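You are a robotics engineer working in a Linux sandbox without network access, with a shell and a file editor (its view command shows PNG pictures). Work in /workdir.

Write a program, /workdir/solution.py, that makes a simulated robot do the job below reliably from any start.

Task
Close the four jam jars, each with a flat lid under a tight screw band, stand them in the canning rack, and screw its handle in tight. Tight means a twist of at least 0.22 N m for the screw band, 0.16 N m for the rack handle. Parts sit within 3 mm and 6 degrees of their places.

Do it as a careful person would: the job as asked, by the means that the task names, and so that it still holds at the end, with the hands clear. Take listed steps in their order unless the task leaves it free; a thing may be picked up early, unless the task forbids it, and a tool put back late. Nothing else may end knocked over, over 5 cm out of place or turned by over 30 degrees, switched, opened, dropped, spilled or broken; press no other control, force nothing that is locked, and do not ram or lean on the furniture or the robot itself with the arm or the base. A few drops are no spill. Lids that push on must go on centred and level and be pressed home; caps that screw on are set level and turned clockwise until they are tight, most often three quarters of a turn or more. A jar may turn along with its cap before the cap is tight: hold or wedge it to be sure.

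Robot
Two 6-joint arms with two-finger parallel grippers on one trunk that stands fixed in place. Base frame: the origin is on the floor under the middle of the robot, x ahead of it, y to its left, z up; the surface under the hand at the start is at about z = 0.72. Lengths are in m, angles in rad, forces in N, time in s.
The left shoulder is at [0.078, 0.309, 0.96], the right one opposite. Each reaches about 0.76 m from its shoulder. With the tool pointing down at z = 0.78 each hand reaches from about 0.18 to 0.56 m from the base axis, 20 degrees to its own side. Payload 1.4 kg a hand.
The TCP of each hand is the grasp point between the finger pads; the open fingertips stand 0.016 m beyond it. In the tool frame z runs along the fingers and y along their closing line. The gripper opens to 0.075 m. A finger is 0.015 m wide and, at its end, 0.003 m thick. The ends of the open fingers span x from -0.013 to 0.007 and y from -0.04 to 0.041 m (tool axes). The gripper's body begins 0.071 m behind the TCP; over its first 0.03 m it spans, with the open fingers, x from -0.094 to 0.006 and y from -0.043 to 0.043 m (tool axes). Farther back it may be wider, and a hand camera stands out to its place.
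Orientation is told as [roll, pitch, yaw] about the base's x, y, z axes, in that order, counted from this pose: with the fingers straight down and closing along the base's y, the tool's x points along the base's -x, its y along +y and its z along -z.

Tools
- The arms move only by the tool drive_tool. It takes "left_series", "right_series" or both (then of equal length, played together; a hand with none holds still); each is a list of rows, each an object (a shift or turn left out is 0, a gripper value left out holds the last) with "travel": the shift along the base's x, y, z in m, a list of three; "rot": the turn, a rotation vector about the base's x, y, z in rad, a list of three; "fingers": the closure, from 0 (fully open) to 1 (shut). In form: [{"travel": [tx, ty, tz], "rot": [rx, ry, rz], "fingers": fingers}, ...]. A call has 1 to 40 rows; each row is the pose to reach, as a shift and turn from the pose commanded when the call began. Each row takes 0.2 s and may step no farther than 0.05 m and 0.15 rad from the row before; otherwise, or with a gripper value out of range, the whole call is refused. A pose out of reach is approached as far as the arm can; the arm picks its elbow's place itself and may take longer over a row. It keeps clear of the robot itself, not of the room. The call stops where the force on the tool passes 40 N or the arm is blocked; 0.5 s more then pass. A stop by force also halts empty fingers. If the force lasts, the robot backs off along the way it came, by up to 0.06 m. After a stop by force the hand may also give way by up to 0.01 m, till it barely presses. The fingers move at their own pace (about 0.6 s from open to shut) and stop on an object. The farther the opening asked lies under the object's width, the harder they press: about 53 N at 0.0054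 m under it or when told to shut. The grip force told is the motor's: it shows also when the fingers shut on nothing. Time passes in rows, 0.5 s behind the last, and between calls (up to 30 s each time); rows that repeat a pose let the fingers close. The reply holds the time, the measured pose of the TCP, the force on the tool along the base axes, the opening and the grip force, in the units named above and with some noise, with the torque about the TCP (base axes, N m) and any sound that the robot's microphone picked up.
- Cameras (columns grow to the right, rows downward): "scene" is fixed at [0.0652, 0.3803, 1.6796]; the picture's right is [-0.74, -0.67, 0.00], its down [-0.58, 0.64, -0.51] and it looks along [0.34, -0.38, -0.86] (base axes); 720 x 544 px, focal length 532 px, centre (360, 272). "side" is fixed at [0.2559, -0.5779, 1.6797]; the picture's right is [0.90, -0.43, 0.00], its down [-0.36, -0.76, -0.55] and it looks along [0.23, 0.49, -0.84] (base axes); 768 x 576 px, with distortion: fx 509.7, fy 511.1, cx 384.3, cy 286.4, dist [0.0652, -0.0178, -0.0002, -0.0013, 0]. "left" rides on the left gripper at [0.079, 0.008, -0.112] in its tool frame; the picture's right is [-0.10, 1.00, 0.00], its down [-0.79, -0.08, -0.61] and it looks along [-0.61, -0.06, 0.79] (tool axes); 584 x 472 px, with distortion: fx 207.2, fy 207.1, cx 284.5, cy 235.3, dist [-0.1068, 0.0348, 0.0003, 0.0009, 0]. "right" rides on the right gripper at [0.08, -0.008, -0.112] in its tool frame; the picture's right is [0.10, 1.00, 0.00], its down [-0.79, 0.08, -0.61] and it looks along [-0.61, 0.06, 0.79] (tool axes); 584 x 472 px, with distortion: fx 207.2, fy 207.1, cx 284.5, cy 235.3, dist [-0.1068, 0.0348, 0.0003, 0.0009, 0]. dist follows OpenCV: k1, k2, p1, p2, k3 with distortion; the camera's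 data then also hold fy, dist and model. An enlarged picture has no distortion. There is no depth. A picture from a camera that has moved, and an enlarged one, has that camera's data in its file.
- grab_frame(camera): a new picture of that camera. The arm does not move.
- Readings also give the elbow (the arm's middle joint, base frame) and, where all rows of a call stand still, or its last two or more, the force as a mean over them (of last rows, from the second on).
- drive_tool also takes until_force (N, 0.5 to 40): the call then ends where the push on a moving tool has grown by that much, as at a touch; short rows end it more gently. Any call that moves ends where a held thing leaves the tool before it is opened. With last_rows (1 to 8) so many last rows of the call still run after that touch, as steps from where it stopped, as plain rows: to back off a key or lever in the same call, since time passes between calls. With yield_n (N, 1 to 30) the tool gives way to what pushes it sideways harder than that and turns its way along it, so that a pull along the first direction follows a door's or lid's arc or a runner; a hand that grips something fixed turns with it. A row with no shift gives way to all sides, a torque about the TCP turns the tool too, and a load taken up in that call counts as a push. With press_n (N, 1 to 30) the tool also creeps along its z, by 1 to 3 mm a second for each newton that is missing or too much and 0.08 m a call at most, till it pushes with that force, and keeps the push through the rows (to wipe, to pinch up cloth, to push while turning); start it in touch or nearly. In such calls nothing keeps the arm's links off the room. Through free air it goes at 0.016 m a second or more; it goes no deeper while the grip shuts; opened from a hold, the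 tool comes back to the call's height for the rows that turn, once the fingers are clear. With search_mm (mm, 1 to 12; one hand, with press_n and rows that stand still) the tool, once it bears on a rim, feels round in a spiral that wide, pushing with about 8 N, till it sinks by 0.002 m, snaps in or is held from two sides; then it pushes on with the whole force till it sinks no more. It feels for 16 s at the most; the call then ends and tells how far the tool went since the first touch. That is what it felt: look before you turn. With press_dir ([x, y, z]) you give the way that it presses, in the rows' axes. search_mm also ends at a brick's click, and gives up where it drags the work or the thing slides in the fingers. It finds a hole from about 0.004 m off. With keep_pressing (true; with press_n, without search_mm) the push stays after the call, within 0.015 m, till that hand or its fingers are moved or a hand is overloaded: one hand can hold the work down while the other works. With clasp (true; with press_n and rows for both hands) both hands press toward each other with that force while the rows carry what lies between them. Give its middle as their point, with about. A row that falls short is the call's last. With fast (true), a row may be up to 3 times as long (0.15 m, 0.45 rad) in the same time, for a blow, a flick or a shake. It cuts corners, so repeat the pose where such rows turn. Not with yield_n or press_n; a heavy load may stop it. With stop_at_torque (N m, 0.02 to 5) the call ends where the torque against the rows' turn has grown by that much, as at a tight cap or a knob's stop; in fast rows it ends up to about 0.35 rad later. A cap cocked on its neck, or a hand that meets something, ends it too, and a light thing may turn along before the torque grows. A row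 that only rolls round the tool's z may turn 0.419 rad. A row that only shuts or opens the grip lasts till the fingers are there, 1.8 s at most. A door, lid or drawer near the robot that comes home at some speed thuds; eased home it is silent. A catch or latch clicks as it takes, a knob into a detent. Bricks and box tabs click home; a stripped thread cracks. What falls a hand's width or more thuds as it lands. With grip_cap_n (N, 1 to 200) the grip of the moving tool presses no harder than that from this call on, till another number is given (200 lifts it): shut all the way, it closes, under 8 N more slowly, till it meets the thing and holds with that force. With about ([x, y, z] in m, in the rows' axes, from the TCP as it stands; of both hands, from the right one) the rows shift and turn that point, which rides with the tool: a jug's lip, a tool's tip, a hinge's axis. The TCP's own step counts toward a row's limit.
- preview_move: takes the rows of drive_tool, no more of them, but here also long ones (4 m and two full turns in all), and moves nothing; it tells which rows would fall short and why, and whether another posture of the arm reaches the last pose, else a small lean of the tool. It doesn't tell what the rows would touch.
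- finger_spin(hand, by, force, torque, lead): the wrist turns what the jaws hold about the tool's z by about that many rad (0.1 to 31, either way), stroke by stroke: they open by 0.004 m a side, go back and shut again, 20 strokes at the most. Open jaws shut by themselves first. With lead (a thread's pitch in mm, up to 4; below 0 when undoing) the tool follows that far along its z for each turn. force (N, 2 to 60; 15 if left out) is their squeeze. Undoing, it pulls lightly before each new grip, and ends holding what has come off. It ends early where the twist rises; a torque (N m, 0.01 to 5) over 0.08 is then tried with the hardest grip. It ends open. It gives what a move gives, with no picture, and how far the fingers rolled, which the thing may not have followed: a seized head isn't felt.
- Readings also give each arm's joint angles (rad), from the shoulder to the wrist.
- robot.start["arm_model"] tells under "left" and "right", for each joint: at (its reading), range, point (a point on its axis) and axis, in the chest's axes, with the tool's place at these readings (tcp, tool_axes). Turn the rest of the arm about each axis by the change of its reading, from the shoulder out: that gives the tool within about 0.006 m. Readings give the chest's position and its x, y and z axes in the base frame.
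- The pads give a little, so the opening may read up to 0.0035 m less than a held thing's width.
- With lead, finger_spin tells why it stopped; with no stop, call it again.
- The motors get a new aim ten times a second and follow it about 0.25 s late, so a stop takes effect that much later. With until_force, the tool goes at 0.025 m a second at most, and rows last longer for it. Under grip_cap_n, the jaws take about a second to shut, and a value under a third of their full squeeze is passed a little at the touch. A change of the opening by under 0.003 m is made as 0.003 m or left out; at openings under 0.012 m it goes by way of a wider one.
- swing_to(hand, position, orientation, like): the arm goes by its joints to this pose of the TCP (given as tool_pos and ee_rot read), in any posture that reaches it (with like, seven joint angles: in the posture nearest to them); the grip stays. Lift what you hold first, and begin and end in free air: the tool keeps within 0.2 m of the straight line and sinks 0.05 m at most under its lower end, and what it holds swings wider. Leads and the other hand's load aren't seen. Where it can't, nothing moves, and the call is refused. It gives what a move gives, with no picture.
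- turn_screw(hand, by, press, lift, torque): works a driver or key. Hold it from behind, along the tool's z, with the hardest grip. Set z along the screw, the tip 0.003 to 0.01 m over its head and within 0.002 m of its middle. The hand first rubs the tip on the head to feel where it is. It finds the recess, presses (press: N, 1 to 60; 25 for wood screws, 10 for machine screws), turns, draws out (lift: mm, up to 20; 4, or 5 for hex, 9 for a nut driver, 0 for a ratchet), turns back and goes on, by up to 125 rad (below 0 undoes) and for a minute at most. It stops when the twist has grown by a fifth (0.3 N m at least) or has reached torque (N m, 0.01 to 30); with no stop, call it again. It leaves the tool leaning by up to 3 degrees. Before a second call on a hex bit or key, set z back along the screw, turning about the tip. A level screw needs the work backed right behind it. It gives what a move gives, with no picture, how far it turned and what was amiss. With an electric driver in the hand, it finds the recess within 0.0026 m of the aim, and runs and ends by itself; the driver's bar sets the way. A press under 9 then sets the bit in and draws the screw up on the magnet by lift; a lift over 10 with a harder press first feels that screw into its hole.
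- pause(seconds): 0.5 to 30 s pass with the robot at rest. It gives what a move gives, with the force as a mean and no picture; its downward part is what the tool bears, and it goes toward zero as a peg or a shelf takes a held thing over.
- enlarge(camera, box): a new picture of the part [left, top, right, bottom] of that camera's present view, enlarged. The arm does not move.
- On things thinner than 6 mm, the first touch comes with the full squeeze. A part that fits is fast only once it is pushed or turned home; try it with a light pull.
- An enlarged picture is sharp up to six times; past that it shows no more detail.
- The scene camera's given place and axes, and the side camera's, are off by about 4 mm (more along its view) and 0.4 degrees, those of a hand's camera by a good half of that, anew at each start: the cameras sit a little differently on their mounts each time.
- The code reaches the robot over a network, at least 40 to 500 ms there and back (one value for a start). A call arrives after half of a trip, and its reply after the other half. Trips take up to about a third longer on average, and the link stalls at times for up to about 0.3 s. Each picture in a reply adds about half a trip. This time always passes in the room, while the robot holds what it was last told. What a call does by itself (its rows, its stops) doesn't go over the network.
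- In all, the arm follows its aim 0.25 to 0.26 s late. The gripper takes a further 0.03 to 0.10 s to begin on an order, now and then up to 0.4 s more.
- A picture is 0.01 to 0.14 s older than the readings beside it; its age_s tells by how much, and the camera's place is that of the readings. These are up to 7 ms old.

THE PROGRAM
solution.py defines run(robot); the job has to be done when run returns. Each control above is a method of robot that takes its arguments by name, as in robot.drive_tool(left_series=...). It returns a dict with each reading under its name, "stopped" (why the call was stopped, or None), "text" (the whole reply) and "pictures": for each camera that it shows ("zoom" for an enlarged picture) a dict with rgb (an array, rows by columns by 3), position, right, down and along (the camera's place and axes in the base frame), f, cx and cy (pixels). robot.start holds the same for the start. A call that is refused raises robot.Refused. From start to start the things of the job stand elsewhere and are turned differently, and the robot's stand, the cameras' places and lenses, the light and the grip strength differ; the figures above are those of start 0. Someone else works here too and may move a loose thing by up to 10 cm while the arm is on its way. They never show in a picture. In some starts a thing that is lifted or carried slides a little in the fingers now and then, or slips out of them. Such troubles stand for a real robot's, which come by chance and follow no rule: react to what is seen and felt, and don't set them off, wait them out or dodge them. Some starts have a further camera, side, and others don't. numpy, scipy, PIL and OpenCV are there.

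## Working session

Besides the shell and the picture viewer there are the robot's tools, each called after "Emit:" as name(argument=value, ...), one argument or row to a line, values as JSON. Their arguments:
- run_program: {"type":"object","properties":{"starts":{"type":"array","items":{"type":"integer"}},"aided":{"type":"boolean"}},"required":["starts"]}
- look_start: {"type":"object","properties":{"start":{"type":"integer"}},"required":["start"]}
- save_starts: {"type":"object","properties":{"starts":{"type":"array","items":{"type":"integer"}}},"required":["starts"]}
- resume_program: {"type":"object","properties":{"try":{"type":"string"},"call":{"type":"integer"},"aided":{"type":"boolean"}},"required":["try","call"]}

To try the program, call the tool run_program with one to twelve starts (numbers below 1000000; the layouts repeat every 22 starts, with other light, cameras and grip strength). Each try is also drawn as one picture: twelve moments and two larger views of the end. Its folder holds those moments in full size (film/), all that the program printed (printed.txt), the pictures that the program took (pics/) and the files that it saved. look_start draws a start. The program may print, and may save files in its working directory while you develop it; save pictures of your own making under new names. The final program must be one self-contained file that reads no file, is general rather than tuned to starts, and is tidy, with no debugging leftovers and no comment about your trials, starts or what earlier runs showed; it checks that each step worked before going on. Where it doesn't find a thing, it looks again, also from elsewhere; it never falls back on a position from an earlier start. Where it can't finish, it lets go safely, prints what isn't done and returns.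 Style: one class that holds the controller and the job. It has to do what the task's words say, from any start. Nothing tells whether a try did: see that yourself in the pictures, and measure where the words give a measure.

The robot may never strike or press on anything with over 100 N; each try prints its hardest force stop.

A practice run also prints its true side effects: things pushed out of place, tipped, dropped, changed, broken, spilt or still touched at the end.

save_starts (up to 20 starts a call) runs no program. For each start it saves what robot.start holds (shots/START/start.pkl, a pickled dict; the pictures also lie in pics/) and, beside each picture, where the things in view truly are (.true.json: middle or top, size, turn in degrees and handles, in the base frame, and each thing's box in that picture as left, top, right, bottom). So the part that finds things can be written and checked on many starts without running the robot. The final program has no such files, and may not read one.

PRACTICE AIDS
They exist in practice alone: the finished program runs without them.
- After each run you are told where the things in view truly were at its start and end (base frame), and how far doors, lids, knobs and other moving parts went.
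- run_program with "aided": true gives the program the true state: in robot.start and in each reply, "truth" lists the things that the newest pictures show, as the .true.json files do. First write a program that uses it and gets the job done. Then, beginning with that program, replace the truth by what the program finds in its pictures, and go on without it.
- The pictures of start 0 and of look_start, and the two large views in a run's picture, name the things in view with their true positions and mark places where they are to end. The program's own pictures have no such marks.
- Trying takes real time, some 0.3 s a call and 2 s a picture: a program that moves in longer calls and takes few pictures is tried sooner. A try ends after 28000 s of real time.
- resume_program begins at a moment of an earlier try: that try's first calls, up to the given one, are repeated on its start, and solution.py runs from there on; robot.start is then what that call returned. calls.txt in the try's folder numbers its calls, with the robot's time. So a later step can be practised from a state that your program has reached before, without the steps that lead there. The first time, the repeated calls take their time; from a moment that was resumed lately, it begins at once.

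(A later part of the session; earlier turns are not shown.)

```bash
cd /workdir; cat src/f_ctl.py src/g_cal.py src/h_plan.py src/h_see.py
```

```text
# ---------------------------------------------------------------- the controller and the job

class Trouble(Exception):
    """A step did not work."""


class Canner:
    """Drives the robot and does the job."""

    def __init__(self, robot):
        self.robot = robot
        self.arms = [Arm("left", 1), Arm("right", -1)]
        self.cameras = robot.start["pictures"]
        self.scene = camera_pose(self.cameras["scene"])
        self.rack = Thing("rack", np.eye(4))
        self.things, self.lost = [self.rack], []
        self.random, self.troubles = np.random.default_rng(0), 0
        for arm in self.arms:
            arm.read(robot.start)
            arm.command = arm.joints
            arm.eye = inverse(arm.forward(arm.joints)) @ camera_pose(self.cameras[arm.name])

    # ---- moving

    def call(self, control, **arguments):
        reply = getattr(self.robot, control)(**arguments)
        for arm in self.arms:
            arm.read(reply)
        return reply

    def drive(self, arm, path, pace=1.0, gap=None, push=0.0, twist=0.0, **options):
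        """Takes the arm through these joint angles while it pushes and twists; tells why if it was stopped."""
        path = np.array([arm.joints, *path])
        path = np.vstack([np.linspace(a, b, 9)[1:] for a, b in zip(path, path[1:])])
        before, leads, bends = arm.joints, arm.leads(path), arm.bends(path, push, twist)
        aims = self.steps(arm, np.vstack([arm.command, path + leads + bends]), pace)
        aims = np.vstack([aims, aims[-1], aims[-1] - CREEPING * leads[-1]])
        stopped = None
        while len(aims) > 1 and not stopped:
            poses = arm.forward(aims[:41])
            turns = rotvec(poses[1:, :3, :3] @ poses[0, :3, :3].T)
            count = int(np.cumprod(np.linalg.norm(turns, axis=1) < 2.8).sum())
            rows = [{"travel": (pose - poses[0])[:3, 3].tolist(), "rot": turn.tolist()}
                    for pose, turn in zip(poses[1:count + 1], turns)]
            if gap is not None:
                rows[0]["fingers"] = closure(gap)
            reply = self.call("drive_tool", **{arm.name + "_series": rows}, **options)
            stopped = reply["stopped"] or ("out of reach" in reply["text"] and "the hand fell short of its pose")
            aims = aims[count:]
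        if stopped:
            arm.command, arm.bend, arm.unsure = arm.joints, np.zeros(6), np.full(6, 0.2)
            return stopped
        arm.command, arm.bend = aims[-1], bends[-1]
        if not arm.bend.any():
            lead = (1 - CREEPING) * np.sign(leads[-1]) * JOINT_DRAG
            arm.trim(np.abs(arm.joints - before) > 3 * JOINT_DRAG, lead)
        return None

    @staticmethod
    def steps(arm, path, pace):
        """Joint angles along a path, evenly spread so that each step is one row."""
        poses = arm.forward(path)
        shift = np.linalg.norm(np.diff(poses[:, :3, 3], axis=0), axis=1) / 0.04
        turn = np.linalg.norm(rotvec(poses[1:, :3, :3] @ poses[:-1, :3, :3].transpose(0, 2, 1)), axis=1) / 0.12
        swing = np.abs(np.diff(path, axis=0)).max(1) / 0.15
        gone = np.r_[0, np.cumsum(np.max([shift, turn, swing], 0) / pace + 1e-9)]
        easing = np.array([left for left in (0.6, 0.3, 0.1, 0.0) if left < 0.7 * gone[-1]])
        marks = np.r_[np.linspace(0, gone[-1] - easing[0], int(np.ceil(gone[-1])) + 1), gone[-1] - easing[1:]]
        return np.column_stack([np.interp(marks, gone, joint) for joint in path.T])

    @staticmethod
    def line(arm, start, end):
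        """Joint angles that take the hand straight from one pose to another."""
        turn = rotvec(end[:3, :3] @ start[:3, :3].T)
        count = 1 + int(max(dist(start[:3, 3], end[:3, 3]) / 0.01, dist(turn) / 0.1))
        share = np.linspace(0, 1, count + 1)[1:, None]
        return arm.joints_for(frame(start[:3, 3] + share * (end - start)[:3, 3], rot(share * turn) @ start[:3, :3]))

    def move(self, arm, path, pace=1.0, **options):
        stopped = self.drive(arm, path, pace, **options)
        if stopped:
            raise Trouble(stopped)

    def glide(self, arm, pose, pace=0.4, **options):
        self.move(arm, self.line(arm, arm.pose, pose), pace, **options)

    def settle(self, arm, pose, point, within):
        """Brings a point of the hand to where it would be at the pose, within so much along x, y and z."""
        goal = carry(pose, point)
        for _ in range(8):
            miss = (goal - carry(arm.pose, point)) / within
            if dist(miss) < 1:
                return
            places = arm.pose_at(arm.joints + 1e-4 * np.eye(7, 6)) @ np.r_[point, 1]
            slopes = (places[:3, :3] - places[6, :3]) / 1e-4 / within
            for used in ([0], [2], [0, 2], [0, 1, 2]):
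                step = np.zeros(6)
                step[used] = np.linalg.solve(slopes[used] @ slopes[used].T + 2e3 * np.eye(len(used)),
                                             slopes[used] @ miss)
                if dist(miss - step[:3] @ slopes) < 0.6:
                    break
            step += np.abs(np.sign(step)) * arm.play + np.sign(step) * JOINT_PLAY
            self.move(arm, [arm.joints + step])

    def fingers(self, arm, gap, force=200):
        self.call("drive_tool", **{arm.name + "_series": [{"fingers": closure(gap)}] * 3}, grip_cap_n=force)

    # ---- looking

    def look(self, source, place, size, bare=False):
        """An enlarged picture, so high round a place, from an arm's camera or with None from the scene's."""
        name, pose, told = "scene", self.scene, camera_pose(self.cameras["scene"])
        if source:
            name, pose = source.name, source.pose @ source.mount() @ source.eye
            told = source.forward(source.joints) @ source.eye
        lens, local = self.cameras[name], carry(inverse(pose), place)
        if local[2] < 0.4 * dist(local):
            raise Trouble(f"the {name} camera faces away")
        flat = local[:2] / local[2]
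        k1, k2 = lens.get("dist", (0, 0))[:2]
        pixel = [lens["cx"], lens["cy"]] + lens["f"] * flat * (1 + k1 * flat @ flat + k2 * (flat @ flat) ** 2)
        full = np.array(lens["rgb"].shape[1::-1], float)
        half = full / full[1] * np.clip(lens["f"] * size / 2 / dist(local), 30, full[1] / 2)
        pixel = np.clip(pixel, half, full - half)
        picture = self.robot.enlarge(camera=name, box=[*pixel - half, *pixel + half])["pictures"]["zoom"]
        hulls = [hull for arm in self.arms for hull in arm.hulls()[:3 if arm is source else None] if not bare]
        return View(picture, pose @ inverse(told) @ camera_pose(picture)).without(hulls)

    # ---- calibrating

    def park(self, arm):
        """Takes the hand up and out to its own side."""
        bearing = 1.2 * arm.side
        rest = frame(arm.shoulder + 0.27 * heading(bearing) - 0.01 * UP, hand_turn(bearing, 0.0))
        if dist(arm.pose[:3, 3], rest[:3, 3]) > 0.03:
            self.travel(arm, rest)

    def find_rack(self, least):
        """Finds the rack with the scene's camera; gives its pose as that tells it."""
        middle = frame([0.52, -0.05, RACK_Z], np.eye(3))
        view = self.look(None, middle[:3, 3], 0.7)
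        level = np.array([0.02, 0.02, 1e-4, 1e-4, 1e-4, 1e-4])
        pose, _ = search(PLATE, *scatter(middle, [0.22, 0.28, 0, 0, 0, 0], 4000), [view], level, 0.012, 6)
        view = self.look(None, pose[:3, 3], 0.25)
        pose, _ = search(PLATE, *scatter(pose, [0.01, 0.01, 0, 0, 0, 0], 200), [view], level)
        poses = scatter(pose, [0.002, 0.002, 0, 0, 0, np.pi / 4], 3000)
        pose, score = search(HOLES, *poses, [view], [0.01, 0.01, 0.005, 0.006, 0.006, 0.05], 0.002)
        if score < least:
            raise Trouble("the rack isn't seen")
        self.rack.pose = frame(np.r_[pose[:2, 3], RACK_Z], align(pose[:3, 2], UP) @ pose[:3, :3])
        return pose

    def prepare(self):
        """Sets the scene's camera and then the arms right by the rack."""
        seen = self.find_rack(0.45)
        self.scene = self.rack.pose @ inverse(seen) @ self.scene
        for arm in self.arms:
            arm.ready = arm.ready or self.calibrate(arm)
            if not arm.ready:
                raise Trouble(f"the {arm.name} hand's camera doesn't find the rack")

    def stations(self, arm, place, count):
        """Poses high over the work, unlike each other, from which the hand's camera sees a place."""
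        low, high = [-0.15, 0.24, 0.89, -0.1, -1.6, -0.9], [0.85, 0.6, 0.98, 0.75, 1.6, 0.9]
        aside, reach, height, tilt, spin, skew = self.random.uniform(low, high, (20000, 6)).T
        bearing = arm.bearing(place) + arm.side * aside
        places = arm.shoulder * [1, 1, 0] + reach[:, None] * heading(bearing) + height[:, None] * UP
        poses = frame(places, hand_turn(bearing + skew, tilt, spin - skew))
        joints, cameras = arm.joints_for(poses), poses @ arm.eye
        x, y, depth = np.einsum("ni,nij->jn", place - cameras[:, :3, 3], cameras[:, :3, :3])
        away = np.sqrt(x ** 2 + y ** 2 + depth ** 2)
        good = ((arm.room(joints) > 0.2) & (arm.body_room(joints) > 0.02) & (0.3 < places[:, 0])
                & (places[:, 0] < 0.56) & (away < 0.38)
                & (arm.side * places[:, 1] > -0.08) & (np.abs(x) < 0.85 * depth) & (-0.8 * depth < y)
                & (y < np.where(np.abs(x) < 0.6 * depth, -0.2, 0.2) * depth)
                & (cameras[:, 2, 3] - place[2] > 0.6 * away))
        if not good.any():
            return []
        poses, joints = poses[good], joints[good] * [3, 2, 2, 1.5, 1.5, 1]
        chosen = [int(np.argmin(np.linalg.norm(joints - joints.mean(0), axis=1)))]
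        while len(chosen) < count:
            chosen.append(int(np.argmax(np.linalg.norm(joints[:, None] - joints[chosen], axis=-1).min(1))))
        return poses[chosen]

    def calibrate(self, arm):
        """Learns where the hand truly is, from the rack and the fingertips as its camera sees them."""
        arm.sightings, fingertips = [], []
        for station in self.stations(arm, self.rack.place, 12):
            self.travel(arm, station)
            here = arm.pose @ arm.mount()
            if len(fingertips) < 3:
                view = self.look(arm, arm.pose[:3, 3], 0.1, bare=True)
                view.pose = inverse(here) @ view.pose
                fingertips.append(view)
            doubt = (0.035, 0.12, 0.12) if len(arm.sightings) < 3 else (0.015, 0.04, 0.04)
            pose, score = fit_rack([self.look(arm, self.rack.place, 0.25)], self.rack.pose, *doubt)
            if score > 0.55:
                arm.sightings.append((arm.joints + arm.play, inverse(here) @ pose, self.rack.pose))
                misses = arm.calibrate()
                if misses.max() > 4:
                    del arm.sightings[int(np.argmax(misses))]
            if len(arm.sightings) >= 8:
                break
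        slack = np.array([0.007, 0.004, 0.007, 0.001, 0.001, 0.001])
        tips, _ = search(finger_outline(arm.gap), *scatter(np.eye(4), slack, 300), fingertips, slack, 0.002)
        arm.usual[12:15], arm.doubt[12:15] = -tips[:3, 3], 0.0007
        self.park(arm)
        return len(arm.sightings) >= 6 and arm.calibrate().max() < 4

    # ---- travelling

    def other(self, arm):
        return self.arms[arm is self.arms[0]]

    def obstacles(self, *left_out):
        """What a hand has to keep clear of."""
        left_out += tuple(arm.held for arm in self.arms)
        return [thing for thing in self.things if thing not in left_out]

    def bulk(self, arm, gap=None):
        """Balls that fill the hand and outline what it holds."""
        balls = hand_balls(max(arm.gap, gap or 0))
        if not arm.held:
            return balls
        corners = carry(arm.grip, arm.held.corners())
        return np.vstack([balls, np.c_[corners, np.full(len(corners), 0.001)]])

    def travel(self, arm, goal, gap=None):
        """Takes the hand and what it holds to a pose, over everything that lies between."""
        start, balls, things = arm.pose, self.bulk(arm, gap), [*self.obstacles(), self.other(arm)]
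        closest = min(arm.body_room(arm.joints), 0) - 0.005
        for detour in (0.0, 0.06, 0.12):
            for level in np.arange(min(start[2, 3], goal[2, 3]), 1.05, 0.012):
                up, down = (self.climb(arm, pose, level) for pose in (start, goal))
                if up is None or down is None:
                    break
                halfway = arm.joints_for(shifted(arm.pose_at((up[-1] + down[-1]) / 2), [detour, 0, 0]))
                across = np.vstack([np.linspace(up[-1], halfway, 25), np.linspace(halfway, down[-1], 25)])
                if (clearance(arm.pose_at(across), balls, things).min() > 0.014
                        and arm.body_room(across).min() > closest and arm.room(halfway) > 0):
                    return self.move(arm, [*up, halfway, *down[::-1]], 0.6 if arm.held else 1.0, gap=gap)
        raise Trouble("there is no free way")

    def climb(self, arm, pose, level):
        """Joint angles from a pose up to a level, if there is a way; the hand draws in where it has to."""
        rise = max(level - pose[2, 3], 0)
        for inward in (0.0, 0.3, 0.8):
            top = shifted(pose, rise * (UP - inward * heading(arm.bearing(pose[:3, 3]))))
            path = np.vstack([arm.joints_for(pose), self.line(arm, pose, top)])
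            if arm.room(path[-1]) > 0.02 or not rise:
                return path
        return None

    def rise(self, arm, height):
        path = self.climb(arm, arm.pose, arm.place[2] + height)
        if path is not None:
            self.move(arm, path, 0.4)

    # ---- keeping track of the things

    def parts(self, kind):
        return [thing for thing in self.things if thing.kind == kind]

    def pose_of(self, thing):
        return next((arm.pose @ arm.grip for arm in self.arms if arm.held is thing), thing.pose)

    def unhidden(self, view, subject=None):
        """A view without the known things that may stand before a subject; with none, without them all."""
        depth = np.inf if subject in (None, self.rack) else dist(view.eye, self.pose_of(subject)[:3, 3])
        before = [thing for thing in self.things if thing is not subject and thing.kind not in ("board", "rack")
                  and dist(view.eye, self.pose_of(thing)[:3, 3]) < depth]
        return view.without(carry(self.pose_of(thing), hull) for thing in before for hull in thing.hulls())

    def look_at(self, thing, source):
        size = {"rack": 0.25, "handle": 0.16}.get(thing.kind, 0.12)
        return self.unhidden(self.look(source, self.pose_of(thing)[:3, 3], size), thing)

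    def lose(self, thing):
        if thing is not self.rack:
            self.things.remove(thing)
            self.lost.append(thing)

    def sight(self, thing, arm):
        """Finds a thing's exact pose with the hand's camera."""
        for again in (False, True):
            if again:
                self.rise(arm, 0.025)
            if thing.locate([self.look_at(thing, arm)]):
                return
        self.lose(thing)
        raise Trouble(f"the {thing.kind} isn't where it should be")

    def check_grip(self, arm):
        """Sees how the thing lies in the fingers."""
        if abs(arm.gap - arm.pinch.width) > 0.004:
            raise Trouble(f"the {arm.held.kind} has slipped")
        view = self.look_at(arm.held, arm)
        view.pose = inverse(arm.pose) @ view.pose
        slack = np.array([0.004, 0.001, 0.004, 0.005, 0.02, 0.005])
        grip, plainness = arm.held.match(*scatter(arm.grip, slack, 200), [view], slack, 0.002)
        if plainness < 1.5:
            slid = arm.held.match(*scatter(arm.grip, slack * [3, 1, 3, 1, 20, 1], 1500), [view], slack)
            grip, plainness = slid if slid[1] > plainness + 0.3 else (grip, plainness)
        if plainness > 1:
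            arm.grip = frame(grip[:3, 3], align(arm.grip[:3, 2], grip[:3, 2]) @ arm.grip[:3, :3])

    def missing(self, kind):
        """How many things of a kind are neither known nor on a jar."""
        used = sum(jar.stage >= {"lid": LIDDED, "band": BANDED}.get(kind, np.inf) for jar in self.parts("jar"))
        return (1 if kind == "handle" else 4) - used - len(self.parts(kind))

    def confirm(self, thing, views):
        """Tells whether a thing may still be about where it was; one that has shifted is followed."""
        showing, probe = best_views([self.unhidden(view, thing) for view in views], thing.place), copy(thing)
        covered = thing.kind == "jar" and any(dist(part.place, thing.place + BAND_START * UP) < 0.02
                                              for part in self.parts("lid") + self.parts("band"))
        if covered or not showing:
            return True
        if not probe.locate(showing):
            return False
        if dist(probe.place, thing.place) > 0.008 or thing is self.rack:
            thing.pose = probe.pose
        return True

    def seek(self, kind, views, least):
        """Adds to what is known the missing things of a kind that the views show so plainly."""
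        lost = [thing for thing in self.lost if thing.kind == kind]
        stage = max([BARE] + [thing.stage + (kind == "jar") for thing in lost])
        views = [self.unhidden(view) for view in views]
        found = [item for form in FORMS if form.kind == kind and form.stage <= stage
                 for item in find(form, views, self.obstacles(), self.missing(kind) + 3)]
        for plainness, thing in sorted(found, key=lambda item: -item[0] - 0.3 * item[1].stage):
            apart = all(dist(thing.place, other.place) > 0.04 for other in self.parts(kind))
            if plainness > least and apart and self.missing(kind) > 0:
                self.things.append(thing)
                thing.cap = BAND_START if thing.stage == BANDED else LID_SEAT
                if lost:
                    was = min(lost, key=lambda old: dist(old.place, thing.place) + 0.1 * abs(old.stage - thing.stage))
                    lost.remove(was)
                    self.lost.remove(was)
                    if was.stage == thing.stage == BANDED:
                        thing.cap, thing.screwed, thing.tight = was.cap, was.screwed, was.tight

    def glance(self, arm, place):
        """Wide pictures of a place from two standpoints of the hand's camera."""
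        views = []
        for station in self.stations(arm, place, 3)[::2]:
            self.travel(arm, station)
            views.append(self.look(arm, place, 0.42))
        self.park(arm)
        return views

    def survey(self):
        """Checks that everything is where it is thought to be, and looks for what is not."""
        views = [self.look(None, np.array([0.5, y, BOARD_Z]), 0.5) for y in (-0.42, -0.1, 0.22)]
        self.things = [thing for thing in self.things if thing.kind != "board"]
        self.things += [find_board(views, side) for side in (1, -1)]
        for kind in LOOSE[::-1]:
            for thing in self.parts(kind):
                if thing in self.obstacles() and not self.confirm(thing, views):
                    self.lose(thing)
        if not self.confirm(self.rack, views):
            self.find_rack(0.2)
        for attempt, least in enumerate((1.3, 1.15, 1.0)):
            if not any(self.missing(kind) > 0 for kind in LOOSE):
                return
            places = [thing.place for thing in self.lost[-2:] if not attempt]
            for place in places or [board.place - [0.12 * attempt, 0, 0] for board in self.parts("board")]:
                free = [arm for arm in self.arms if not arm.held] or self.arms
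                views += self.glance(min(free, key=lambda arm: dist(arm.shoulder, place)), place)
            for kind in LOOSE:
                if self.missing(kind) > 0 and (kind == "jar" or attempt == 2 or not self.missing("jar")):
                    self.seek(kind, views, least)
```

```bash
cd /workdir; cat src/i_pick.py
```

```text
    # ---- planning

    def ease(self, arm, poses, gap, things):
        """How easily the hand takes each pose and leaves it again: 1 is freely, under 0 not at all."""
        flat = poses.reshape(-1, 4, 4)
        ease, balls = np.full(len(flat), 1.1), hand_balls(gap)
        for rise in (0.0, 0.05, 0.02):
            able = np.flatnonzero(ease > 0)
            stops = frame(flat[able, :3, 3] + way_out(flat[able]) * rise, flat[able, :3, :3])
            joints = arm.joints_for(stops)
            room = arm.room(joints)
            ease[able] = np.min([ease[able], (room - 0.06) / 0.4, 1 + 0.1 * room], 0)
            keep = ease[able] > 0
            if not keep.any():
                break
            free = clearance(stops[keep], balls, things) + 0.001
            ease[able[keep]] = np.min([ease[able[keep]], free / 0.01, arm.body_room(joints[keep]) / 0.015], 0)
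        return ease.reshape(poses.shape[:-2])

    def comfort(self, arm, thing, pose, *left_out):
        """How well each grip suits a thing at a pose: the easier and the more upright the better."""
        hands = pose @ grips(thing.pinch)
        ease = self.ease(arm, hands, thing.pinch.gap, self.obstacles(thing, *left_out))
        lean, roll = np.arccos(-hands[..., 2, 2].clip(-1, 1)), np.abs(hands[..., 2, 1])
        return np.where(ease > 0, ease - 0.6 * lean - roll, -np.inf)

    def free_spots(self, thing):
        """Places on the table before the robot, and how far each is from everything else."""
        x, y = np.meshgrid(np.arange(0.29, 0.39, 0.02), np.arange(-0.46, 0.29, 0.02))
        places = np.stack([x, y, TABLE_Z + 0.01 + 0 * x], -1).reshape(-1, 3)
        free = np.min([other.distance(places) + 0.03 * (other.kind in ("board", "rack"))
                       for other in self.things if other is not thing], 0)
        return places * [1, 1, 0], free

    def rests(self, thing):
        """Poses in which a thing can be put down on the way, to be taken anew."""
        places, free = self.free_spots(thing)
        merit = np.minimum(free, 0.12) - 0.3 * np.abs(places[:, 0] - 0.33)
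        spots = [places[np.argmax(merit - 0.4 * np.abs(places[:, 1] - y))] for y in (-0.3, -0.15, 0.0, 0.15, 0.3)]
        return [frame(spot + (TABLE_Z + height) * UP, rot(tilt * heading(bearing)))
                for spot in spots for height, tilt in RESTING[thing.kind]
                for bearing in (AROUND[::6] if tilt else AROUND[:1])]

    def route(self, thing, goal, *left_out, stops=0):
        """How best to take a thing to a goal with so many stops: (merit, arm, pose of the hand, first stop)."""
        best, vias = (-np.inf, None, None, None), self.rests(thing) if stops else []
        ahead = {arm: self.comfort(arm, thing, goal, *left_out).max(1) for arm in self.arms}
        ends = [(goal, ahead, np.inf)]
        resting = [{arm: self.comfort(arm, thing, via).max(1) for arm in self.arms} for via in vias]
        for _ in range(stops):
            ends = [(via, here, max(min(np.minimum(here[arm], there[arm]).max(), onward)
                                    for _, there, onward in ends for arm in self.arms))
                    for via, here in zip(vias, resting)]
        for arm in self.arms:
            taking = self.comfort(arm, thing, thing.pose)
            for end, there, onward in ends:
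                legs = np.array(np.broadcast_arrays(taking, there[arm][:, None], min(onward, 1.1)))
                merit = legs.min(0) + 0.2 * legs.sum(0) + self.random.normal(0, 0.03 * self.troubles, taking.shape)
                if merit.max() > best[0]:
                    hand = thing.pose @ grips(thing.pinch)[np.unravel_index(np.argmax(merit), merit.shape)]
                    best = (merit.max(), arm, hand, end)
        return best

    # ---- picking and placing

    def fetch(self, things, goal, *left_out):
        """Picks up the handiest of some things for a goal and gives the arm; None if it was only relayed."""
        for arm in self.arms:
            if arm.held in things:
                return arm
        for stops in range(3):
            plans = [(*self.route(thing, goal, *left_out, stops=stops), thing) for thing in things]
            merit, arm, hand, end, thing = max(plans, key=lambda plan: plan[0])
            if merit > -np.inf:
                self.take(arm, thing, hand)
                return self.put(arm, end) if stops else arm
        raise Trouble(f"no {things[0].kind} is within reach")

    def take(self, arm, thing, hand):
        """Looks at a thing from close by and picks it up."""
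        self.park(self.other(arm))
        self.stow(arm)
        self.travel(arm, shifted(hand, 0.04 * way_out(hand)), thing.pinch.gap)
        expected, pinch = thing.pose, thing.pinch
        self.sight(thing, arm)
        if dist(thing.place, expected[:3, 3]) > 0.008 or between(thing.axis, expected[:3, 2]) > 0.15:
            raise Trouble(f"the {thing.kind} isn't where it was")
        self.grasp(arm, thing, thing.pose @ inverse(expected) @ hand, pinch)

    def grasp(self, arm, thing, hand, pinch):
        self.glide(arm, hand, 0.25)
        self.settle(arm, hand, (0, 0, pinch.depth), (0.0015, 0.0015, 0.0015))
        self.fingers(arm, 0, pinch.force)
        if abs(arm.gap - pinch.width) > 0.004:
            raise Trouble(f"the fingers missed the {thing.kind}")
        arm.held, arm.pinch, arm.grip = thing, pinch, centred(inverse(arm.pose) @ thing.pose)

    def bring(self, arm, goal, rise, target=None):
        """Holds what is in the hand so far over a goal, which lies on the target if one is given."""
        hands = spun(goal, AROUND) @ inverse(arm.grip)
        ease = self.ease(arm, hands, arm.pinch.gap, self.obstacles(target))
        if ease.max() <= 0:
            raise Trouble(f"no room to put the {arm.held.kind}")
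        best = np.argmax(np.where(ease > 0, ease - np.abs(hands[:, 2, 1]) - 0.6 * hands[:, 2, 2], -np.inf))
        goal = spun(goal, AROUND[best])
        aside = -0.02 * hands[best, :3, 0] * [1, 1, 0] * (target is not None and target.kind == "jar")
        self.travel(arm, shifted(hands[best], aside + (rise + 0.025) * UP))
        self.check_grip(arm)
        if target:
            before = target.pose
            self.sight(target, arm)
            if dist(target.place, before[:3, 3]) > 0.012:
                raise Trouble(f"the {target.kind} isn't where it was")
            goal = target.pose @ inverse(before) @ goal
        over = shifted(goal, rise * UP) @ inverse(arm.grip)
        midway = shifted(over, 0.012 * UP)
        self.move(arm, [*self.line(arm, arm.pose, midway), *self.line(arm, midway, over)], 0.2)
        if target:
            self.centre(arm, shifted(goal, rise * UP))
        return goal

    def centre(self, arm, goal):
        self.settle(arm, goal @ inverse(arm.grip), carry(arm.grip, arm.held.foot), (0.0005, 0.0005, 0.0015))

    def put(self, arm, goal):
        """Sets what the hand holds down on the table."""
        goal = self.bring(arm, goal, 0.004)
        self.glide(arm, shifted(goal, -0.001 * UP) @ inverse(arm.grip), 0.1)
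        thing = self.release(arm)
        thing.pose = frame(np.r_[thing.place[:2], goal[2, 3]], goal[:3, :3])
        self.sight(thing, arm)

    def stow(self, arm):
        """Frees the hand of what it holds, in whichever way that can be put down."""
        if arm.held:
            self.put(arm, max(self.rests(arm.held), key=lambda rest: rest[2, 2] + 9 * self.ease(
                arm, spun(rest, AROUND) @ inverse(arm.grip), arm.pinch.gap, self.obstacles()).max().clip(-1, 0.3)))

    def insert(self, arm, goal, rise, sink, pecks=7):
        """Lowers what the hand holds so far from over a goal; where it lands on a rim, it tries a little aside."""
        for aside in PECKS[:pecks]:
            over = shifted(goal, aside + rise * UP)
            if aside.any():
                self.glide(arm, over @ inverse(arm.grip), 0.1)
                self.centre(arm, over)
            self.glide(arm, shifted(over, -(sink + 0.005) * UP) @ inverse(arm.grip), 0.1)
            if (arm.pose @ arm.grip)[2, 3] < over[2, 3] - sink:
                return shifted(goal, aside)
            self.glide(arm, over @ inverse(arm.grip), 0.1)
        raise Trouble(f"the {arm.held.kind} doesn't go in")

    def relax(self, arm):
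        if arm.bend.any():
            self.move(arm, [arm.joints], 0.5)

    def release(self, arm, gap=None):
        """Opens the fingers and takes the hand up and away; gives what it held."""
        self.relax(arm)
        thing, arm.held = arm.held, None
        thing.pose = arm.pose @ arm.grip
        self.fingers(arm, gap or arm.pinch.gap)
        self.glide(arm, shifted(arm.pose, 0.035 * way_out(arm.pose)))
        return thing

    # ---- screwing

    def strokes(self, arm, thing):
        """The best pose to take an upright thing in for a clockwise stroke, and how long that stroke is."""
        hands = thing.pose @ grips(thing.pinch._replace(tilt=0.8))
        ease = self.ease(arm, hands, thing.pinch.gap, self.obstacles(thing))
        ahead = np.minimum.accumulate([np.roll(ease, k, 1) for k in range(26)])
        steps = np.sum(ahead > 0, 0) - 1
        merit = steps + 0.1 * ahead.clip(0).sum(0) - 15 * np.arccos(-hands[..., 2, 2].clip(-1, 1))
        best = np.unravel_index(np.argmax(np.where(steps > 0, merit, -np.inf)), merit.shape)
        return hands[best], max(steps[best], 0) * STEP

    def regrip(self, arm, thing):
        """Takes an upright thing, turned back as far as the arm allows; gives the stroke that is free."""
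        if arm.held:
            self.release(arm)
        hand, stroke = self.strokes(arm, thing)
        if not stroke:
            raise Trouble(f"no room to turn the {thing.kind}")
        self.take(arm, thing, hand)
        return stroke

    def turn(self, arm, seat, by, push, **options):
        """Turns what the hand holds clockwise about an upright axis; tells if the twist stopped it."""
        self.move(arm, [arm.joints], 0.5, push=push)
        start = arm.pose @ arm.grip
        start = frame(np.r_[seat[:2], start[2, 3]], align(start[:3, 2], UP) @ start[:3, :3])
        path = arm.joints_for(spun(start, np.linspace(0, -by, 2 + int(abs(by) / 0.1))) @ inverse(arm.grip))
        path = path[np.cumprod((arm.room(path) > 0.05) & (arm.body_room(path) > -0.005)) > 0]
        stopped = self.drive(arm, path, 0.8, push=push, **options) if len(path) else None
        if stopped and "torque grew" not in stopped:
            raise Trouble(stopped)
        return bool(stopped)

    def meeting(self, arm):
        """Poses for the hand that holds a jar by its band and for the other one to hold its glass."""
        helper, count = self.other(arm), 40000
        low, high = [0.3, -0.2, 0.81, -0.4, -0.4, 0, 0, 1.4], [0.42, 0.2, 0.95, 0.4, 0.4, 6.3, 6.3, 1.75]
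        *place, pitch, roll, spin, around, tilt = np.random.default_rng(0).uniform(low, high, (count, 8)).T
        jars = frame(np.transpose(place), euler("XYZ", pitch, roll, spin))
        turns = hand_turn(around, np.where(np.arange(count) % 2, tilt, -tilt))
        sides = jars @ frame(-0.008 * UP - turns @ [-0.001, 0, 0.003], turns)
        stops = [(helper, sides), (arm, jars @ inverse(arm.grip)), (arm, spun(jars, -0.5) @ inverse(arm.grip)),
                 (helper, sides @ frame(-0.06 * UP, np.eye(3)))]
        able, ease = np.arange(count), np.ones(count)
        for hand, poses in stops:
            ease[able] = np.minimum(ease[able], (hand.room(hand.joints_for(poses[able])) - 0.1) / 0.25)
            able = able[ease[able] > 0]
        for hand, poses in stops:
            free = clearance(poses[able], self.bulk(hand), self.obstacles())
            free = np.minimum(free, hand.body_room(hand.joints_for(poses[able])))
            ease[able] = np.minimum(ease[able], (free - 0.01) / 0.015)
        for _, poses in stops[1:3]:
            free = clearance(arm.pose @ inverse(poses[able]) @ sides[able], hand_balls(OPEN), [arm], floor=-1.0)
            ease[able] = np.minimum(ease[able], (free - 0.008) / 0.012)
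        merit = np.where(ease > 0, ease - 6 * jars[:, 2, 3] - 0.8 * np.hypot(pitch, roll), -np.inf)
        best = int(np.argmax(merit))
        if ease[best] <= 0:
            raise Trouble("no room for both hands")
        return stops[1][1][best], sides[best]

    def strain(self, arm, twist, push=0.0):
        """Twists what the hand holds until it turns no more; gives the twist that the wrist then bears."""
        for _ in range(14):
            before = arm.pose
            self.move(arm, [arm.joints], 0.3, push=push, twist=twist)
            axis = (arm.pose @ arm.grip)[:3, 2]
            if abs(rotvec(arm.pose[:3, :3] @ before[:3, :3].T) @ axis) < 0.005 or arm.room(arm.joints) < 0.15:
                break
        return float(arm.torque @ axis)
```

```bash
cd /workdir; cat src/j_job.py; cat ex/base.py; cat ex/e20.py; cat ex/go.py; cat b.sh ed.py
```

```text
    # ---- the job

    def worker(self, thing):
        """The arm that turns an upright thing best, and its longest stroke."""
        strokes = [(arm, self.strokes(arm, thing)[1]) for arm in self.arms]
        return max(strokes, key=lambda found: found[1] - 3 * dist(found[0].shoulder, thing.place))

    def side_for(self, jar):
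        """The side to close a jar on: two go to each, as the lids do."""
        return 1 if sum(other.place[1] > jar.place[1] for other in self.parts("jar")) < 2 else -1

    def on_bench(self, jar):
        x, y, z = jar.place
        placed = z < 0.761 and 0.26 < x < 0.41 and (jar.stage > BARE or self.side_for(jar) * (y + 0.04) > 0.1)
        return jar.upright and placed and self.worker(jar)[1] > 2.0

    def bench(self, jar):
        """Stands a jar where it can be worked on from above."""
        places, free = self.free_spots(jar)
        side = self.side_for(jar)
        merit = np.minimum(free, 0.08) - 0.2 * np.abs(places[:, 0] - 0.32) - 0.08 * np.abs(places[:, 1] - 0.3 * side + 0.04)
        merit -= side * (places[:, 1] + 0.04) < 0.115
        goal = frame(places[np.argmax(merit)] + (TABLE_Z + 0.033) * UP, np.eye(3))
        arm = self.fetch([jar], goal)
        if arm:
            self.put(arm, goal)

    def cover(self, jar):
        """Lays the next part on a jar: first a lid, then a band."""
        kind, seat = ("lid", LID_SEAT) if jar.stage == BARE else ("band", BAND_START)
        goal, parts = shifted(jar.pose, (seat + 0.0075) * UP), self.parts(kind)
        if not parts:
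            raise Trouble(f"no {kind} is seen")
        part = min(parts, key=lambda part: dist(part.place, goal[:3, 3]))
        if part in self.obstacles() and dist(part.place, goal[:3, 3]) < 0.03:
            arm = self.worker(jar)[0]
            self.park(self.other(arm))
            self.stow(arm)
            self.square(arm, jar, part)
        else:
            beside = [part for part in parts if (part.place[1] + 0.04) * (jar.place[1] + 0.04) > 0]
            arm = self.fetch([part for part in parts if part not in self.obstacles()] or beside or parts, goal, jar)
            if not arm:
                return
            goal = self.bring(arm, goal, 0.002 * jar.stage, jar)
            if kind == "band":
                self.insert(arm, goal, 0.002, 0.0065)
            part = self.release(arm, arm.pinch.width + 0.014)
        for squeezes in range(4):
            self.sight(part, arm)
            off = part.place - jar.place - seat * UP
            if dist(off[:2]) < 0.0018 and off[2] < 0.003 and between(part.axis, UP) < 0.08:
                self.things.remove(part)
                jar.stage, jar.cap = jar.stage + 1, seat
                return
            if dist(off[:2]) > 0.009 or squeezes == 3:
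                raise Trouble(f"the {kind} doesn't sit on its jar")
            self.square(arm, jar, part)

    def square(self, arm, jar, part):
        """Centres a lid or a band by squeezing it together with the glass under it, which is as wide."""
        pinch = part.pinch._replace(height=0.012 if part.kind == "band" else 0.026, depth=0.012, tilt=0.3)
        hands = jar.pose @ grips(pinch).reshape(-1, 4, 4)
        ease = self.ease(arm, hands, OPEN, self.obstacles(jar, part))
        along = np.abs(hands[:, :2, 1] @ unit(part.place[:2] - jar.place[:2]))
        hand = hands[np.argmax(np.where(ease > 0, 0.3 * ease + along - 2 * hands[:, 2, 2], -np.inf))]
        self.travel(arm, shifted(hand, 0.05 * UP), OPEN)
        self.glide(arm, hand, 0.25)
        self.settle(arm, hand, (0, 0, 0), (0.0015, 0.0015, 0.0015))
        self.fingers(arm, 0, 7)
        closing = arm.pose[:3, 1] * [1, 1, 0]
        jar.pose = shifted(jar.pose, closing * (closing @ (arm.place - jar.place)))
        part.pose = shifted(part.pose, closing * (closing @ (arm.place - part.place)))
        self.fingers(arm, OPEN)
        self.glide(arm, shifted(hand, 0.05 * UP))

    def screw_on(self, jar):
        """Runs the band down its thread, then tightens it while the other hand holds the glass."""
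        arm = self.worker(jar)[0]
        self.stow(self.other(arm))
        for _ in range(9):
            stroke = self.regrip(arm, jar)
            if jar.screwed > BAND_TURN and jar.cap < BAND_SEAT + 0.004:
                return self.tighten(arm, jar)
            stroke = min(stroke, max(BAND_TURN - jar.screwed + 0.1, 1.0))
            self.turn(arm, jar.place, stroke, 11)
            jar.screwed += stroke
        raise Trouble("the band doesn't go down its thread")

    def tighten(self, arm, jar):
        """Lifts a jar by its band, takes the glass with the other hand and twists the two against each other."""
        spot, helper, back = jar.pose, self.other(arm), frame(-0.06 * UP, np.eye(3))
        hand, side = self.meeting(arm)
        self.travel(arm, hand)
        self.check_grip(arm)
        self.travel(helper, side @ back, OPEN)
        side = arm.pose @ inverse(hand) @ side
        try:
            self.glide(helper, side, 0.25)
            self.settle(helper, side, (0, 0, 0), (0.002, 0.002, 0.002))
            self.fingers(helper, 0)
            twist = self.strain(arm, BAND_TWIST) if abs(helper.gap - PINCH["jar"].width) < 0.004 else 0.0
        finally:
            self.relax(arm)
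            self.fingers(helper, OPEN)
            self.glide(helper, helper.pose @ back)
        self.park(helper)
        jar.tight = twist > 0.33
        self.put(arm, spot)
        if jar.tight:
            jar.pose, jar.cap = shifted(jar.pose, (jar.cap - BAND_SEAT) * UP), BAND_SEAT
        else:
            jar.screwed = BAND_TURN - np.pi

    def rack_jar(self, jars):
        """Stands one of the jars in the farthest free ring."""
        seats = [self.rack.pose @ frame(ring + 0.033 * UP, np.eye(3)) for ring in RINGS]
        free = [seat for seat in seats if all(dist(seat[:3, 3], jar.place) > 0.03 for jar in self.parts("jar"))]
        goal = max(free, key=lambda seat: seat[0, 3])
        arm = self.fetch(jars, goal, self.rack)
        if arm:
            goal = self.insert(arm, self.bring(arm, goal, 0.035, self.rack), 0.035, 0.009)
            self.glide(arm, shifted(goal, -0.001 * UP) @ inverse(arm.grip), 0.15)
            self.sight(self.release(arm), arm)

    def racked(self, jar):
        off = np.linalg.norm(carry(self.rack.pose, RINGS + 0.033 * UP) - jar.place, axis=1).min()
        return jar.upright and off < 0.006

    def mounted(self, handle):
        off = handle.place - self.rack.place - HANDLE_SEAT * UP
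        return handle in self.obstacles() and handle.upright and dist(off[:2]) < 0.008 and off[2] < 0.015

    def mount(self, handle):
        """Stands the handle on the rack's stud."""
        seat = shifted(self.rack.pose, HANDLE_SEAT * UP)
        arm = self.fetch([handle], seat, self.rack)
        if arm:
            self.insert(arm, self.bring(arm, seat, 0.018, self.rack), 0.018, 0.008, len(PECKS))
            self.sight(self.release(arm), arm)

    def screw_in(self, handle):
        """Turns the handle down its thread and tightens it."""
        arm = self.worker(handle)[0]
        for _ in range(30):
            stroke = self.regrip(arm, handle)
            if self.turn(arm, self.rack.place, stroke, 8, stop_at_torque=0.2):
                handle.tight = self.strain(arm, HANDLE_TWIST, 10) > 0.27
                if handle.tight:
                    return self.sight(self.release(arm), arm)
        raise Trouble("the handle doesn't get tight")

    def undone(self):
        """What is still to do, in words."""
        jars, handles = self.parts("jar"), self.parts("handle")
        closed, racked = sum(jar.tight for jar in jars), sum(self.racked(jar) for jar in jars)
        fast = any(handle.tight and self.mounted(handle) for handle in handles)
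        return [words for words, left in ((f"{4 - closed} jars aren't closed tight", closed < 4),
                                          (f"{4 - racked} jars aren't in the rack", racked < 4),
                                          ("the handle isn't screwed in tight", not fast)) if left]

    def next_step(self):
        """Does the next thing that is still to do."""
        jars = self.parts("jar")
        open_jars = sorted((jar for jar in jars if not jar.tight), key=lambda jar: -jar.stage)
        astray = [jar for jar in open_jars if not self.on_bench(jar)]
        loose = [jar for jar in jars if not self.racked(jar)]
        if astray:
            self.bench(min(astray, key=lambda jar: (not jar.upright, jar.place[0])))
        elif open_jars:
            (self.screw_on if open_jars[0].stage == BANDED else self.cover)(open_jars[0])
        elif self.missing("jar"):
            raise Trouble("a jar isn't seen")
        elif loose:
            self.rack_jar(loose)
        elif self.missing("handle"):
            raise Trouble("the handle isn't seen")
        else:
            handle, = self.parts("handle")
            (self.screw_in if self.mounted(handle) else self.mount)(handle)

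    def recover(self):
        """Takes the hands clear after a step that failed; what is being carried stays in them."""
        for arm in self.arms:
            self.relax(arm)
            self.call("pause", seconds=0.5)
            if arm.held and abs(arm.gap - arm.pinch.width) > 0.004:
                arm.held = None
            if arm.held and dist((arm.pose @ arm.grip)[:3, 3], arm.held.place) < 0.01:
                self.release(arm)
            elif arm.place[2] < 0.88:
                if not arm.held:
                    self.fingers(arm, OPEN if arm.gap > 0.02 else 0.05)
                self.rise(arm, 0.04)
        for arm in self.arms:
            self.park(arm)

    def work(self):
        """Does the job, and takes it up again after each step that fails; tells what is left undone."""
        left, steps = self.undone(), 0
        while self.troubles < 7 and steps < 150:
            try:
                self.recover()
                if not all(arm.ready for arm in self.arms):
                    self.prepare()
                self.survey()
                if not self.undone():
                    return []
                while self.undone() and steps < 150:
                    steps += 1
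                    self.next_step()
                    if self.undone() != left:
                        left, self.troubles = self.undone(), 0
            except (Trouble, self.robot.Refused) as trouble:
                print("Trying again:", trouble)
                self.troubles += 1
        self.let_go()
        return self.undone()

    def let_go(self):
        """Puts down what the hands still hold and takes them clear."""
        for arm in self.arms:
            for step in (self.stow, self.relax, self.park):
                try:
                    step(arm)
                except (Trouble, self.robot.Refused) as trouble:
                    print("While letting go:", trouble)


def run(robot):
    undone = Canner(robot).work()
    print("Not done: " + "; ".join(undone) if undone else "Done.")


import pickle, time, traceback
_match = Thing.match
def _m(self, *a, **k):
    r = _match(self, *a, **k); Thing.last = max(getattr(Thing, 'last', 0), r[1]); return r
Thing.match = _m
def mm(v): return ' '.join('%.1f' % x for x in np.asarray(v)*1e3)
class X(Canner):
    """The real program, with a log of what it sees beside the truth."""
    def __init__(self, robot):
        self.log, self.data, self.shots, self.f, self.notes = [], [], [], open('log.txt', 'w'), []
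        super().__init__(Counter(robot))
    def say(self, *a): print(self.robot.calls, *a, file=self.f, flush=True)
    def note(self, s): self.say('!!', s); self.notes.append('%d %s' % (self.robot.calls, s))
    def call(self, control, **a):
        r = super().call(control, **a); self.clock = r['clock']
        self.log.append((control, {k: v for k, v in a.items() if 'series' not in k}, r['stopped'], r['text'], [(x.joints.copy(), x.pose, x.force, x.torque, x.gap, x.command) for x in self.arms], self.robot.calls))
        if r['stopped']: self.say('   stop', r['stopped'][:70])
        return r
    def look(self, source, place, size, bare=False):
        v = super().look(source, place, size, bare)
        if v: self.shots.append(dict(index=self.robot.zooms-1, call=self.robot.calls, pose=v.pose, name=getattr(source, 'name', source), hulls=[h for a in self.arms for h in a.hulls()[:3 if a is source else None]]))
        return v
    def tr(self, kind, place):
        k = 'canning' if kind == 'rack' else kind; T = [t for t in self.robot.seen if 'size' in t and k in t['name'] and ('board' in t['name']) == (k == 'board')]
        return min(T, key=lambda t: dist(t['centre'], place)) if T else None
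    def versus(self, th, pose):
        t = self.tr(th.kind, pose[:3, 3])
        if not t: return '?'
        d = pose[:3, 3]-t['centre']; s = 'err ' + mm(d[:2] if th.kind in ('rack', 'board') else d)
        if t['tilt'] or pose[2, 2] < .9995: s += ' tilt %.0f/%d' % (np.degrees(between(pose[:3, 2], UP)), t['tilt'])
        for k in ('lid', 'band')[:th.stage] if th.kind == 'jar' else ('jar',) if th.kind in ('lid', 'band') else ('rack',) if th.kind == 'handle' else ():
            o = self.tr(k, t['centre'])
            if o and dist(o['centre'], t['centre']) < .08: s += ' | %s %s' % (k, mm(np.subtract(o['centre'], t['centre']))) + ' t%d' % o['tilt']*(o['tilt'] > 0)
        return s
    def record(self, tag, th, arm, guess):
        others = [(o.kind, o.stage, self.pose_of(o)) for o in self.things if o is not th]
        self.data.append(dict(tag=tag, kind=th and th.kind, stage=th and th.stage, views=self.shots, tool=arm and arm.pose, gap=arm and arm.gap, held=arm and arm.held and (arm.held.kind, arm.grip), guess=guess, found=th and self.pose_of(th), cap=th and th.cap, others=others, T=self.robot.seen, call=self.robot.calls))
    def fresh(self): self.shots, self.robot.seen, Thing.last = [], [], 0
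    def sight(self, th, arm):
        self.fresh(); g = th.pose
        try: super().sight(th, arm)
        finally: self.record('sight', th, arm, g); self.say('   sight', th.kind, th.stage or '', '%.1f' % Thing.last, 'v%d' % len(self.shots), 'moved', mm(th.place-g[:3, 3]), 'cap %.1f' % (th.cap*1e3)*(th.stage == 2), self.versus(th, th.pose))
    def check_grip(self, arm):
        self.fresh(); g = arm.grip; th = arm.held
        try: super().check_grip(arm)
        finally: self.record('held', th, arm, arm.pose @ g); self.say('   grip', th.kind, th.stage or '', '%.1f' % Thing.last, 'slid', mm((arm.grip-g)[:3, 3]), '%.1fdeg' % np.degrees(between(g[:3, 2], arm.grip[:3, 2])), self.versus(th, arm.pose @ arm.grip))
    def survey(self):
        self.fresh(); t0 = time.process_time(); old = list(self.things); super().survey(); self.record('survey', None, None, None)
        self.say('survey', len(self.shots), 'views %ds' % (time.process_time()-t0), 'missing', [self.missing(k) for k in LOOSE])
        for th in self.things:
            t = self.tr(th.kind, th.place)
            if th.kind != 'board' and th not in old or t and dist(t['centre'][:2], th.place[:2]) > .006: self.say('   ', 'new' if th not in old else 'old', th.kind, th.stage or '', th.place.round(3), self.versus(th, self.pose_of(th)))
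    def prepare(self):
        self.fresh(); super().prepare(); self.say('prepared', self.versus(self.rack, self.rack.pose), [(len(a.sightings), a.calibrate().max().round(1)) for a in self.arms])
    def strain(self, arm, twist, push=0.):
        P = arm.pose; T = super().strain(arm, twist, push); o = self.other(arm); ax = (arm.pose @ arm.grip)[:3, 2]
        self.say('   strain %.0fdeg %.2f %.2f' % (np.degrees(rotvec(arm.pose[:3, :3] @ P[:3, :3].T) @ ax), T, o.torque @ ax)); return T
    def turn(self, arm, seat, by, push, **o):
        P = arm.pose; r = super().turn(arm, seat, by, push, **o); self.say('   turn %.0f of %.0f' % (-np.degrees(rotvec(arm.pose[:3, :3] @ P[:3, :3].T)[2]), np.degrees(by)), r, 'tilt %.0f' % np.degrees(between(P[:3, 2], -UP))); return r
    def grasp(self, arm, th, hand, pinch):
        try: super().grasp(arm, th, hand, pinch)
        finally: self.say('   grasp', arm.name, th.kind, th.place.round(3), 'gap %.1f' % (arm.gap*1e3), 'lean %.0f' % np.degrees(between(hand[:3, 2], -UP)), 'to axis %.0f' % np.degrees(np.arctan2(*-(inverse(hand) @ th.pose)[[0, 2], 2])))
    def insert(self, arm, goal, rise, sink, *a):
        n = len(self.log)
        try: return super().insert(arm, goal, rise, sink, *a)
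        finally: self.say('   insert', mm([((e[4][self.arms.index(arm)][1] @ arm.grip)[2, 3]-goal[2, 3]) for e in self.log[n:]]))
    def next_step(self):
        self.checkpoint(); self.say('step', self.clock, [(j.stage+j.tight) for j in self.parts('jar')])
        try: super().next_step()
        except Trouble as e: self.note('%s @%s' % (str(e)[:50], '/'.join(f.name for f in traceback.extract_tb(e.__traceback__)[2:] if f.name not in ('move', 'glide'))[:60])); raise
    def save(self):
        pickle.dump(dict(log=self.log), open('state.pkl', 'wb')); pickle.dump(self.data, open('data.pkl', 'wb'))
    def checkpoint(self, name=None):
        pickle.dump(dict(calls=self.robot.calls, arms=[{**a.__dict__, 'pinch': a.pinch and tuple(a.pinch), 'held': a.held and self.things.index(a.held)} for a in self.arms], scene=self.scene,
            things=[t.__dict__ for t in self.things], cameras={k: {**c, 'rgb': np.zeros(c['rgb'].shape[:2]+(0,))} for k, c in self.cameras.items()}), open('ck_%s.pkl' % (name or '%04d' % self.robot.calls), 'wb'))
    def restore(self, path):
        d = pickle.load(open(path, 'rb')); self.cameras = d['cameras']; self.scene = d['scene'] if 'scene' in d else d['fixed']['scene'] @ camera_pose(self.cameras['scene']); self.things = [Thing(None, None) for t in d['things']]; self.robot.calls = d['calls']; self.clock = 0
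        for t, v in zip(self.things, d['things']):
            t.__dict__.update(v)
            if t.stage == 3: t.stage, t.tight, t.cap = BANDED, True, BAND_SEAT
        self.rack = self.parts('rack')[0]; self.arms = [Arm('left', 1), Arm('right', -1)]
        for a, v in zip(self.arms, d['arms']):
            a.__dict__.update(v); a.pinch = a.pinch and Pinch(*a.pinch); a.held = None if a.held is None else self.things[a.held]; a.ready = True
    def go(self):
        import io, contextlib
        try:
            with contextlib.redirect_stdout(io.StringIO()) as out: left = self.work()
            print('LEFT', left, 'calls', self.robot.calls, 'cpu %d' % time.process_time(), 'troubles', out.getvalue().count('\n'), '; '.join(n.split('@')[0] for n in self.notes[:6]))
        finally: self.save()

class Counter:
    def __init__(s, robot): s.r = robot; s.calls = s.zooms = 0; s.seen = []; s.start = robot.start if 'left' in robot.start.get('pictures', {}) else pickle.load(open('/workdir/shots/0/start.pkl', 'rb')); s.Refused = robot.Refused
    def __getattr__(s, k):
        def f(**a):
            r = getattr(s.r, k)(**a); s.calls += 1; s.zooms += k == 'enlarge'
            if k == 'enlarge': s.seen = [t for t in s.seen if t not in r.get('truth', [])]+r.get('truth', [])
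            return r
        return f

class Y(X):
    def tell(self, arm, tag):
        self.fresh(); b = arm.held; g = arm.grip
        self.check_grip(arm)
        B = self.tr('band', self.jar.place); J = self.tr('jar', self.jar.place); L = self.tr('lid', self.jar.place)
        d = lambda t: mm(np.subtract(t['centre'], J['centre'])).replace('.0', '') + ' t%d' % t['tilt']
        self.out.append(' '.join(map(str, (tag, 'think', mm((arm.pose @ arm.grip)[:3, 3]-self.jar.place), 'piv %.0f' % np.degrees(between(g[:3, 2], arm.grip[:3, 2])), '| band', d(B), '| lid', d(L), '| jar', mm(np.subtract(J['centre'], self.J)).replace('.0', ''), 't%d' % J['tilt'], 'Fz', arm.force[2]))))
        self.J = J['centre']; return np.array(B['centre']), np.array(J['centre'])
    def hook(self, arm, goal, way):
        level = shifted(goal, 0.0015 * UP - 0.0025 * way)
        tilted = turned(level, 0.26 * np.cross(UP, way), level[:3, 3] + 0.0263 * way - 0.007 * UP)
        stops = [shifted(tilted, 0.006 * way + 0.012 * UP), shifted(tilted, 0.006 * way), tilted, level, shifted(goal, -0.001 * way - 0.002 * UP)]
        hands = [stop @ inverse(arm.grip) for stop in stops]
        self.glide(arm, hands[0], 0.3)
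        self.settle(arm, hands[0], arm.grip[:3, 3], (0.0012, 0.0012, 0.0012))
        self.move(arm, np.vstack([self.line(arm, a, b) for a, b in zip(hands, hands[1:])]), 0.1)
    def insert(self, arm, goal, rise, sink, pecks=7):
        self.J = np.zeros(3); goal = shifted(goal, -0.0075 * UP); way = unit(arm.pose[:3, 0] * [1, 1, 0]); side = np.cross(UP, way)
        B, J = self.tell(arm, 'over')
        for a, b in [(0, 3), (2.5, 0), (-2.5, 0), (0, -3), (-2, 2), (2, -2), (0, 4), (0, -4), (4, 0), (-4, 0)]:
            self.jar.pose = frame(np.r_[((arm.pose @ arm.grip)[:3, 3] + J - B)[:2], self.jar.place[2]], np.eye(3))
            g = frame(self.jar.place + BAND_START * UP + (a * way + b * side) / 1000, goal[:3, :3]); n = self.robot.calls
            self.hook(arm, g, way); self.tell(arm, '%g %g n%d' % (a, b, self.robot.calls-n))
            P = arm.pose @ arm.grip; H = [shifted(spun(P, t), z * UP) @ inverse(arm.grip) for t, z in ((0, 0), (0.5, 0.002), (1.0, 0.003), (1.0, 0.018), (0, 0.018))]
            self.move(arm, np.vstack([self.line(arm, a, b) for a, b in zip(H, H[1:])]), 0.4); B, J = self.tell(arm, '      up'); self.out[-1] = '      up ' + ' '.join(self.out[-1].split('|')[2:])[:-7]
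            if J[2] > .758: break
        raise SystemExit
def run(robot):
    x = Y(robot); x.restore('/workdir/runs/024_start66/ck_0190.pkl'); x.jar = [j for j in x.parts('jar') if j.stage][0]; x.out = []
    try: x.cover(x.jar)
    except SystemExit: pass
    finally: x.save(); print('\n'.join(x.out), file=x.f, flush=True)

def run(robot): X(robot).go()
#!/bin/bash
cd /workdir; cat src/*.py ex/base.py ex/$1.py > solution.py; python3 -c "import solution"
def sub(f,a,b,n=1):
    f=f if '/' in f else 'src/'+[g for g in __import__('os').listdir('src') if g.startswith(f)][0]
    s=open(f).read(); assert a in s,(f,a); open(f,'w').write(s.replace(a,b) if n==0 else s.replace(a,b,n))
def cut(f,a,b,new):
    f=f if '/' in f else 'src/'+[g for g in __import__('os').listdir('src') if g.startswith(f)][0]
    s=open(f).read(); i=s.index(a); j=s.index(b,i+1) if b else len(s); open(f,'w').write(s[:i]+new+s[j:])
```

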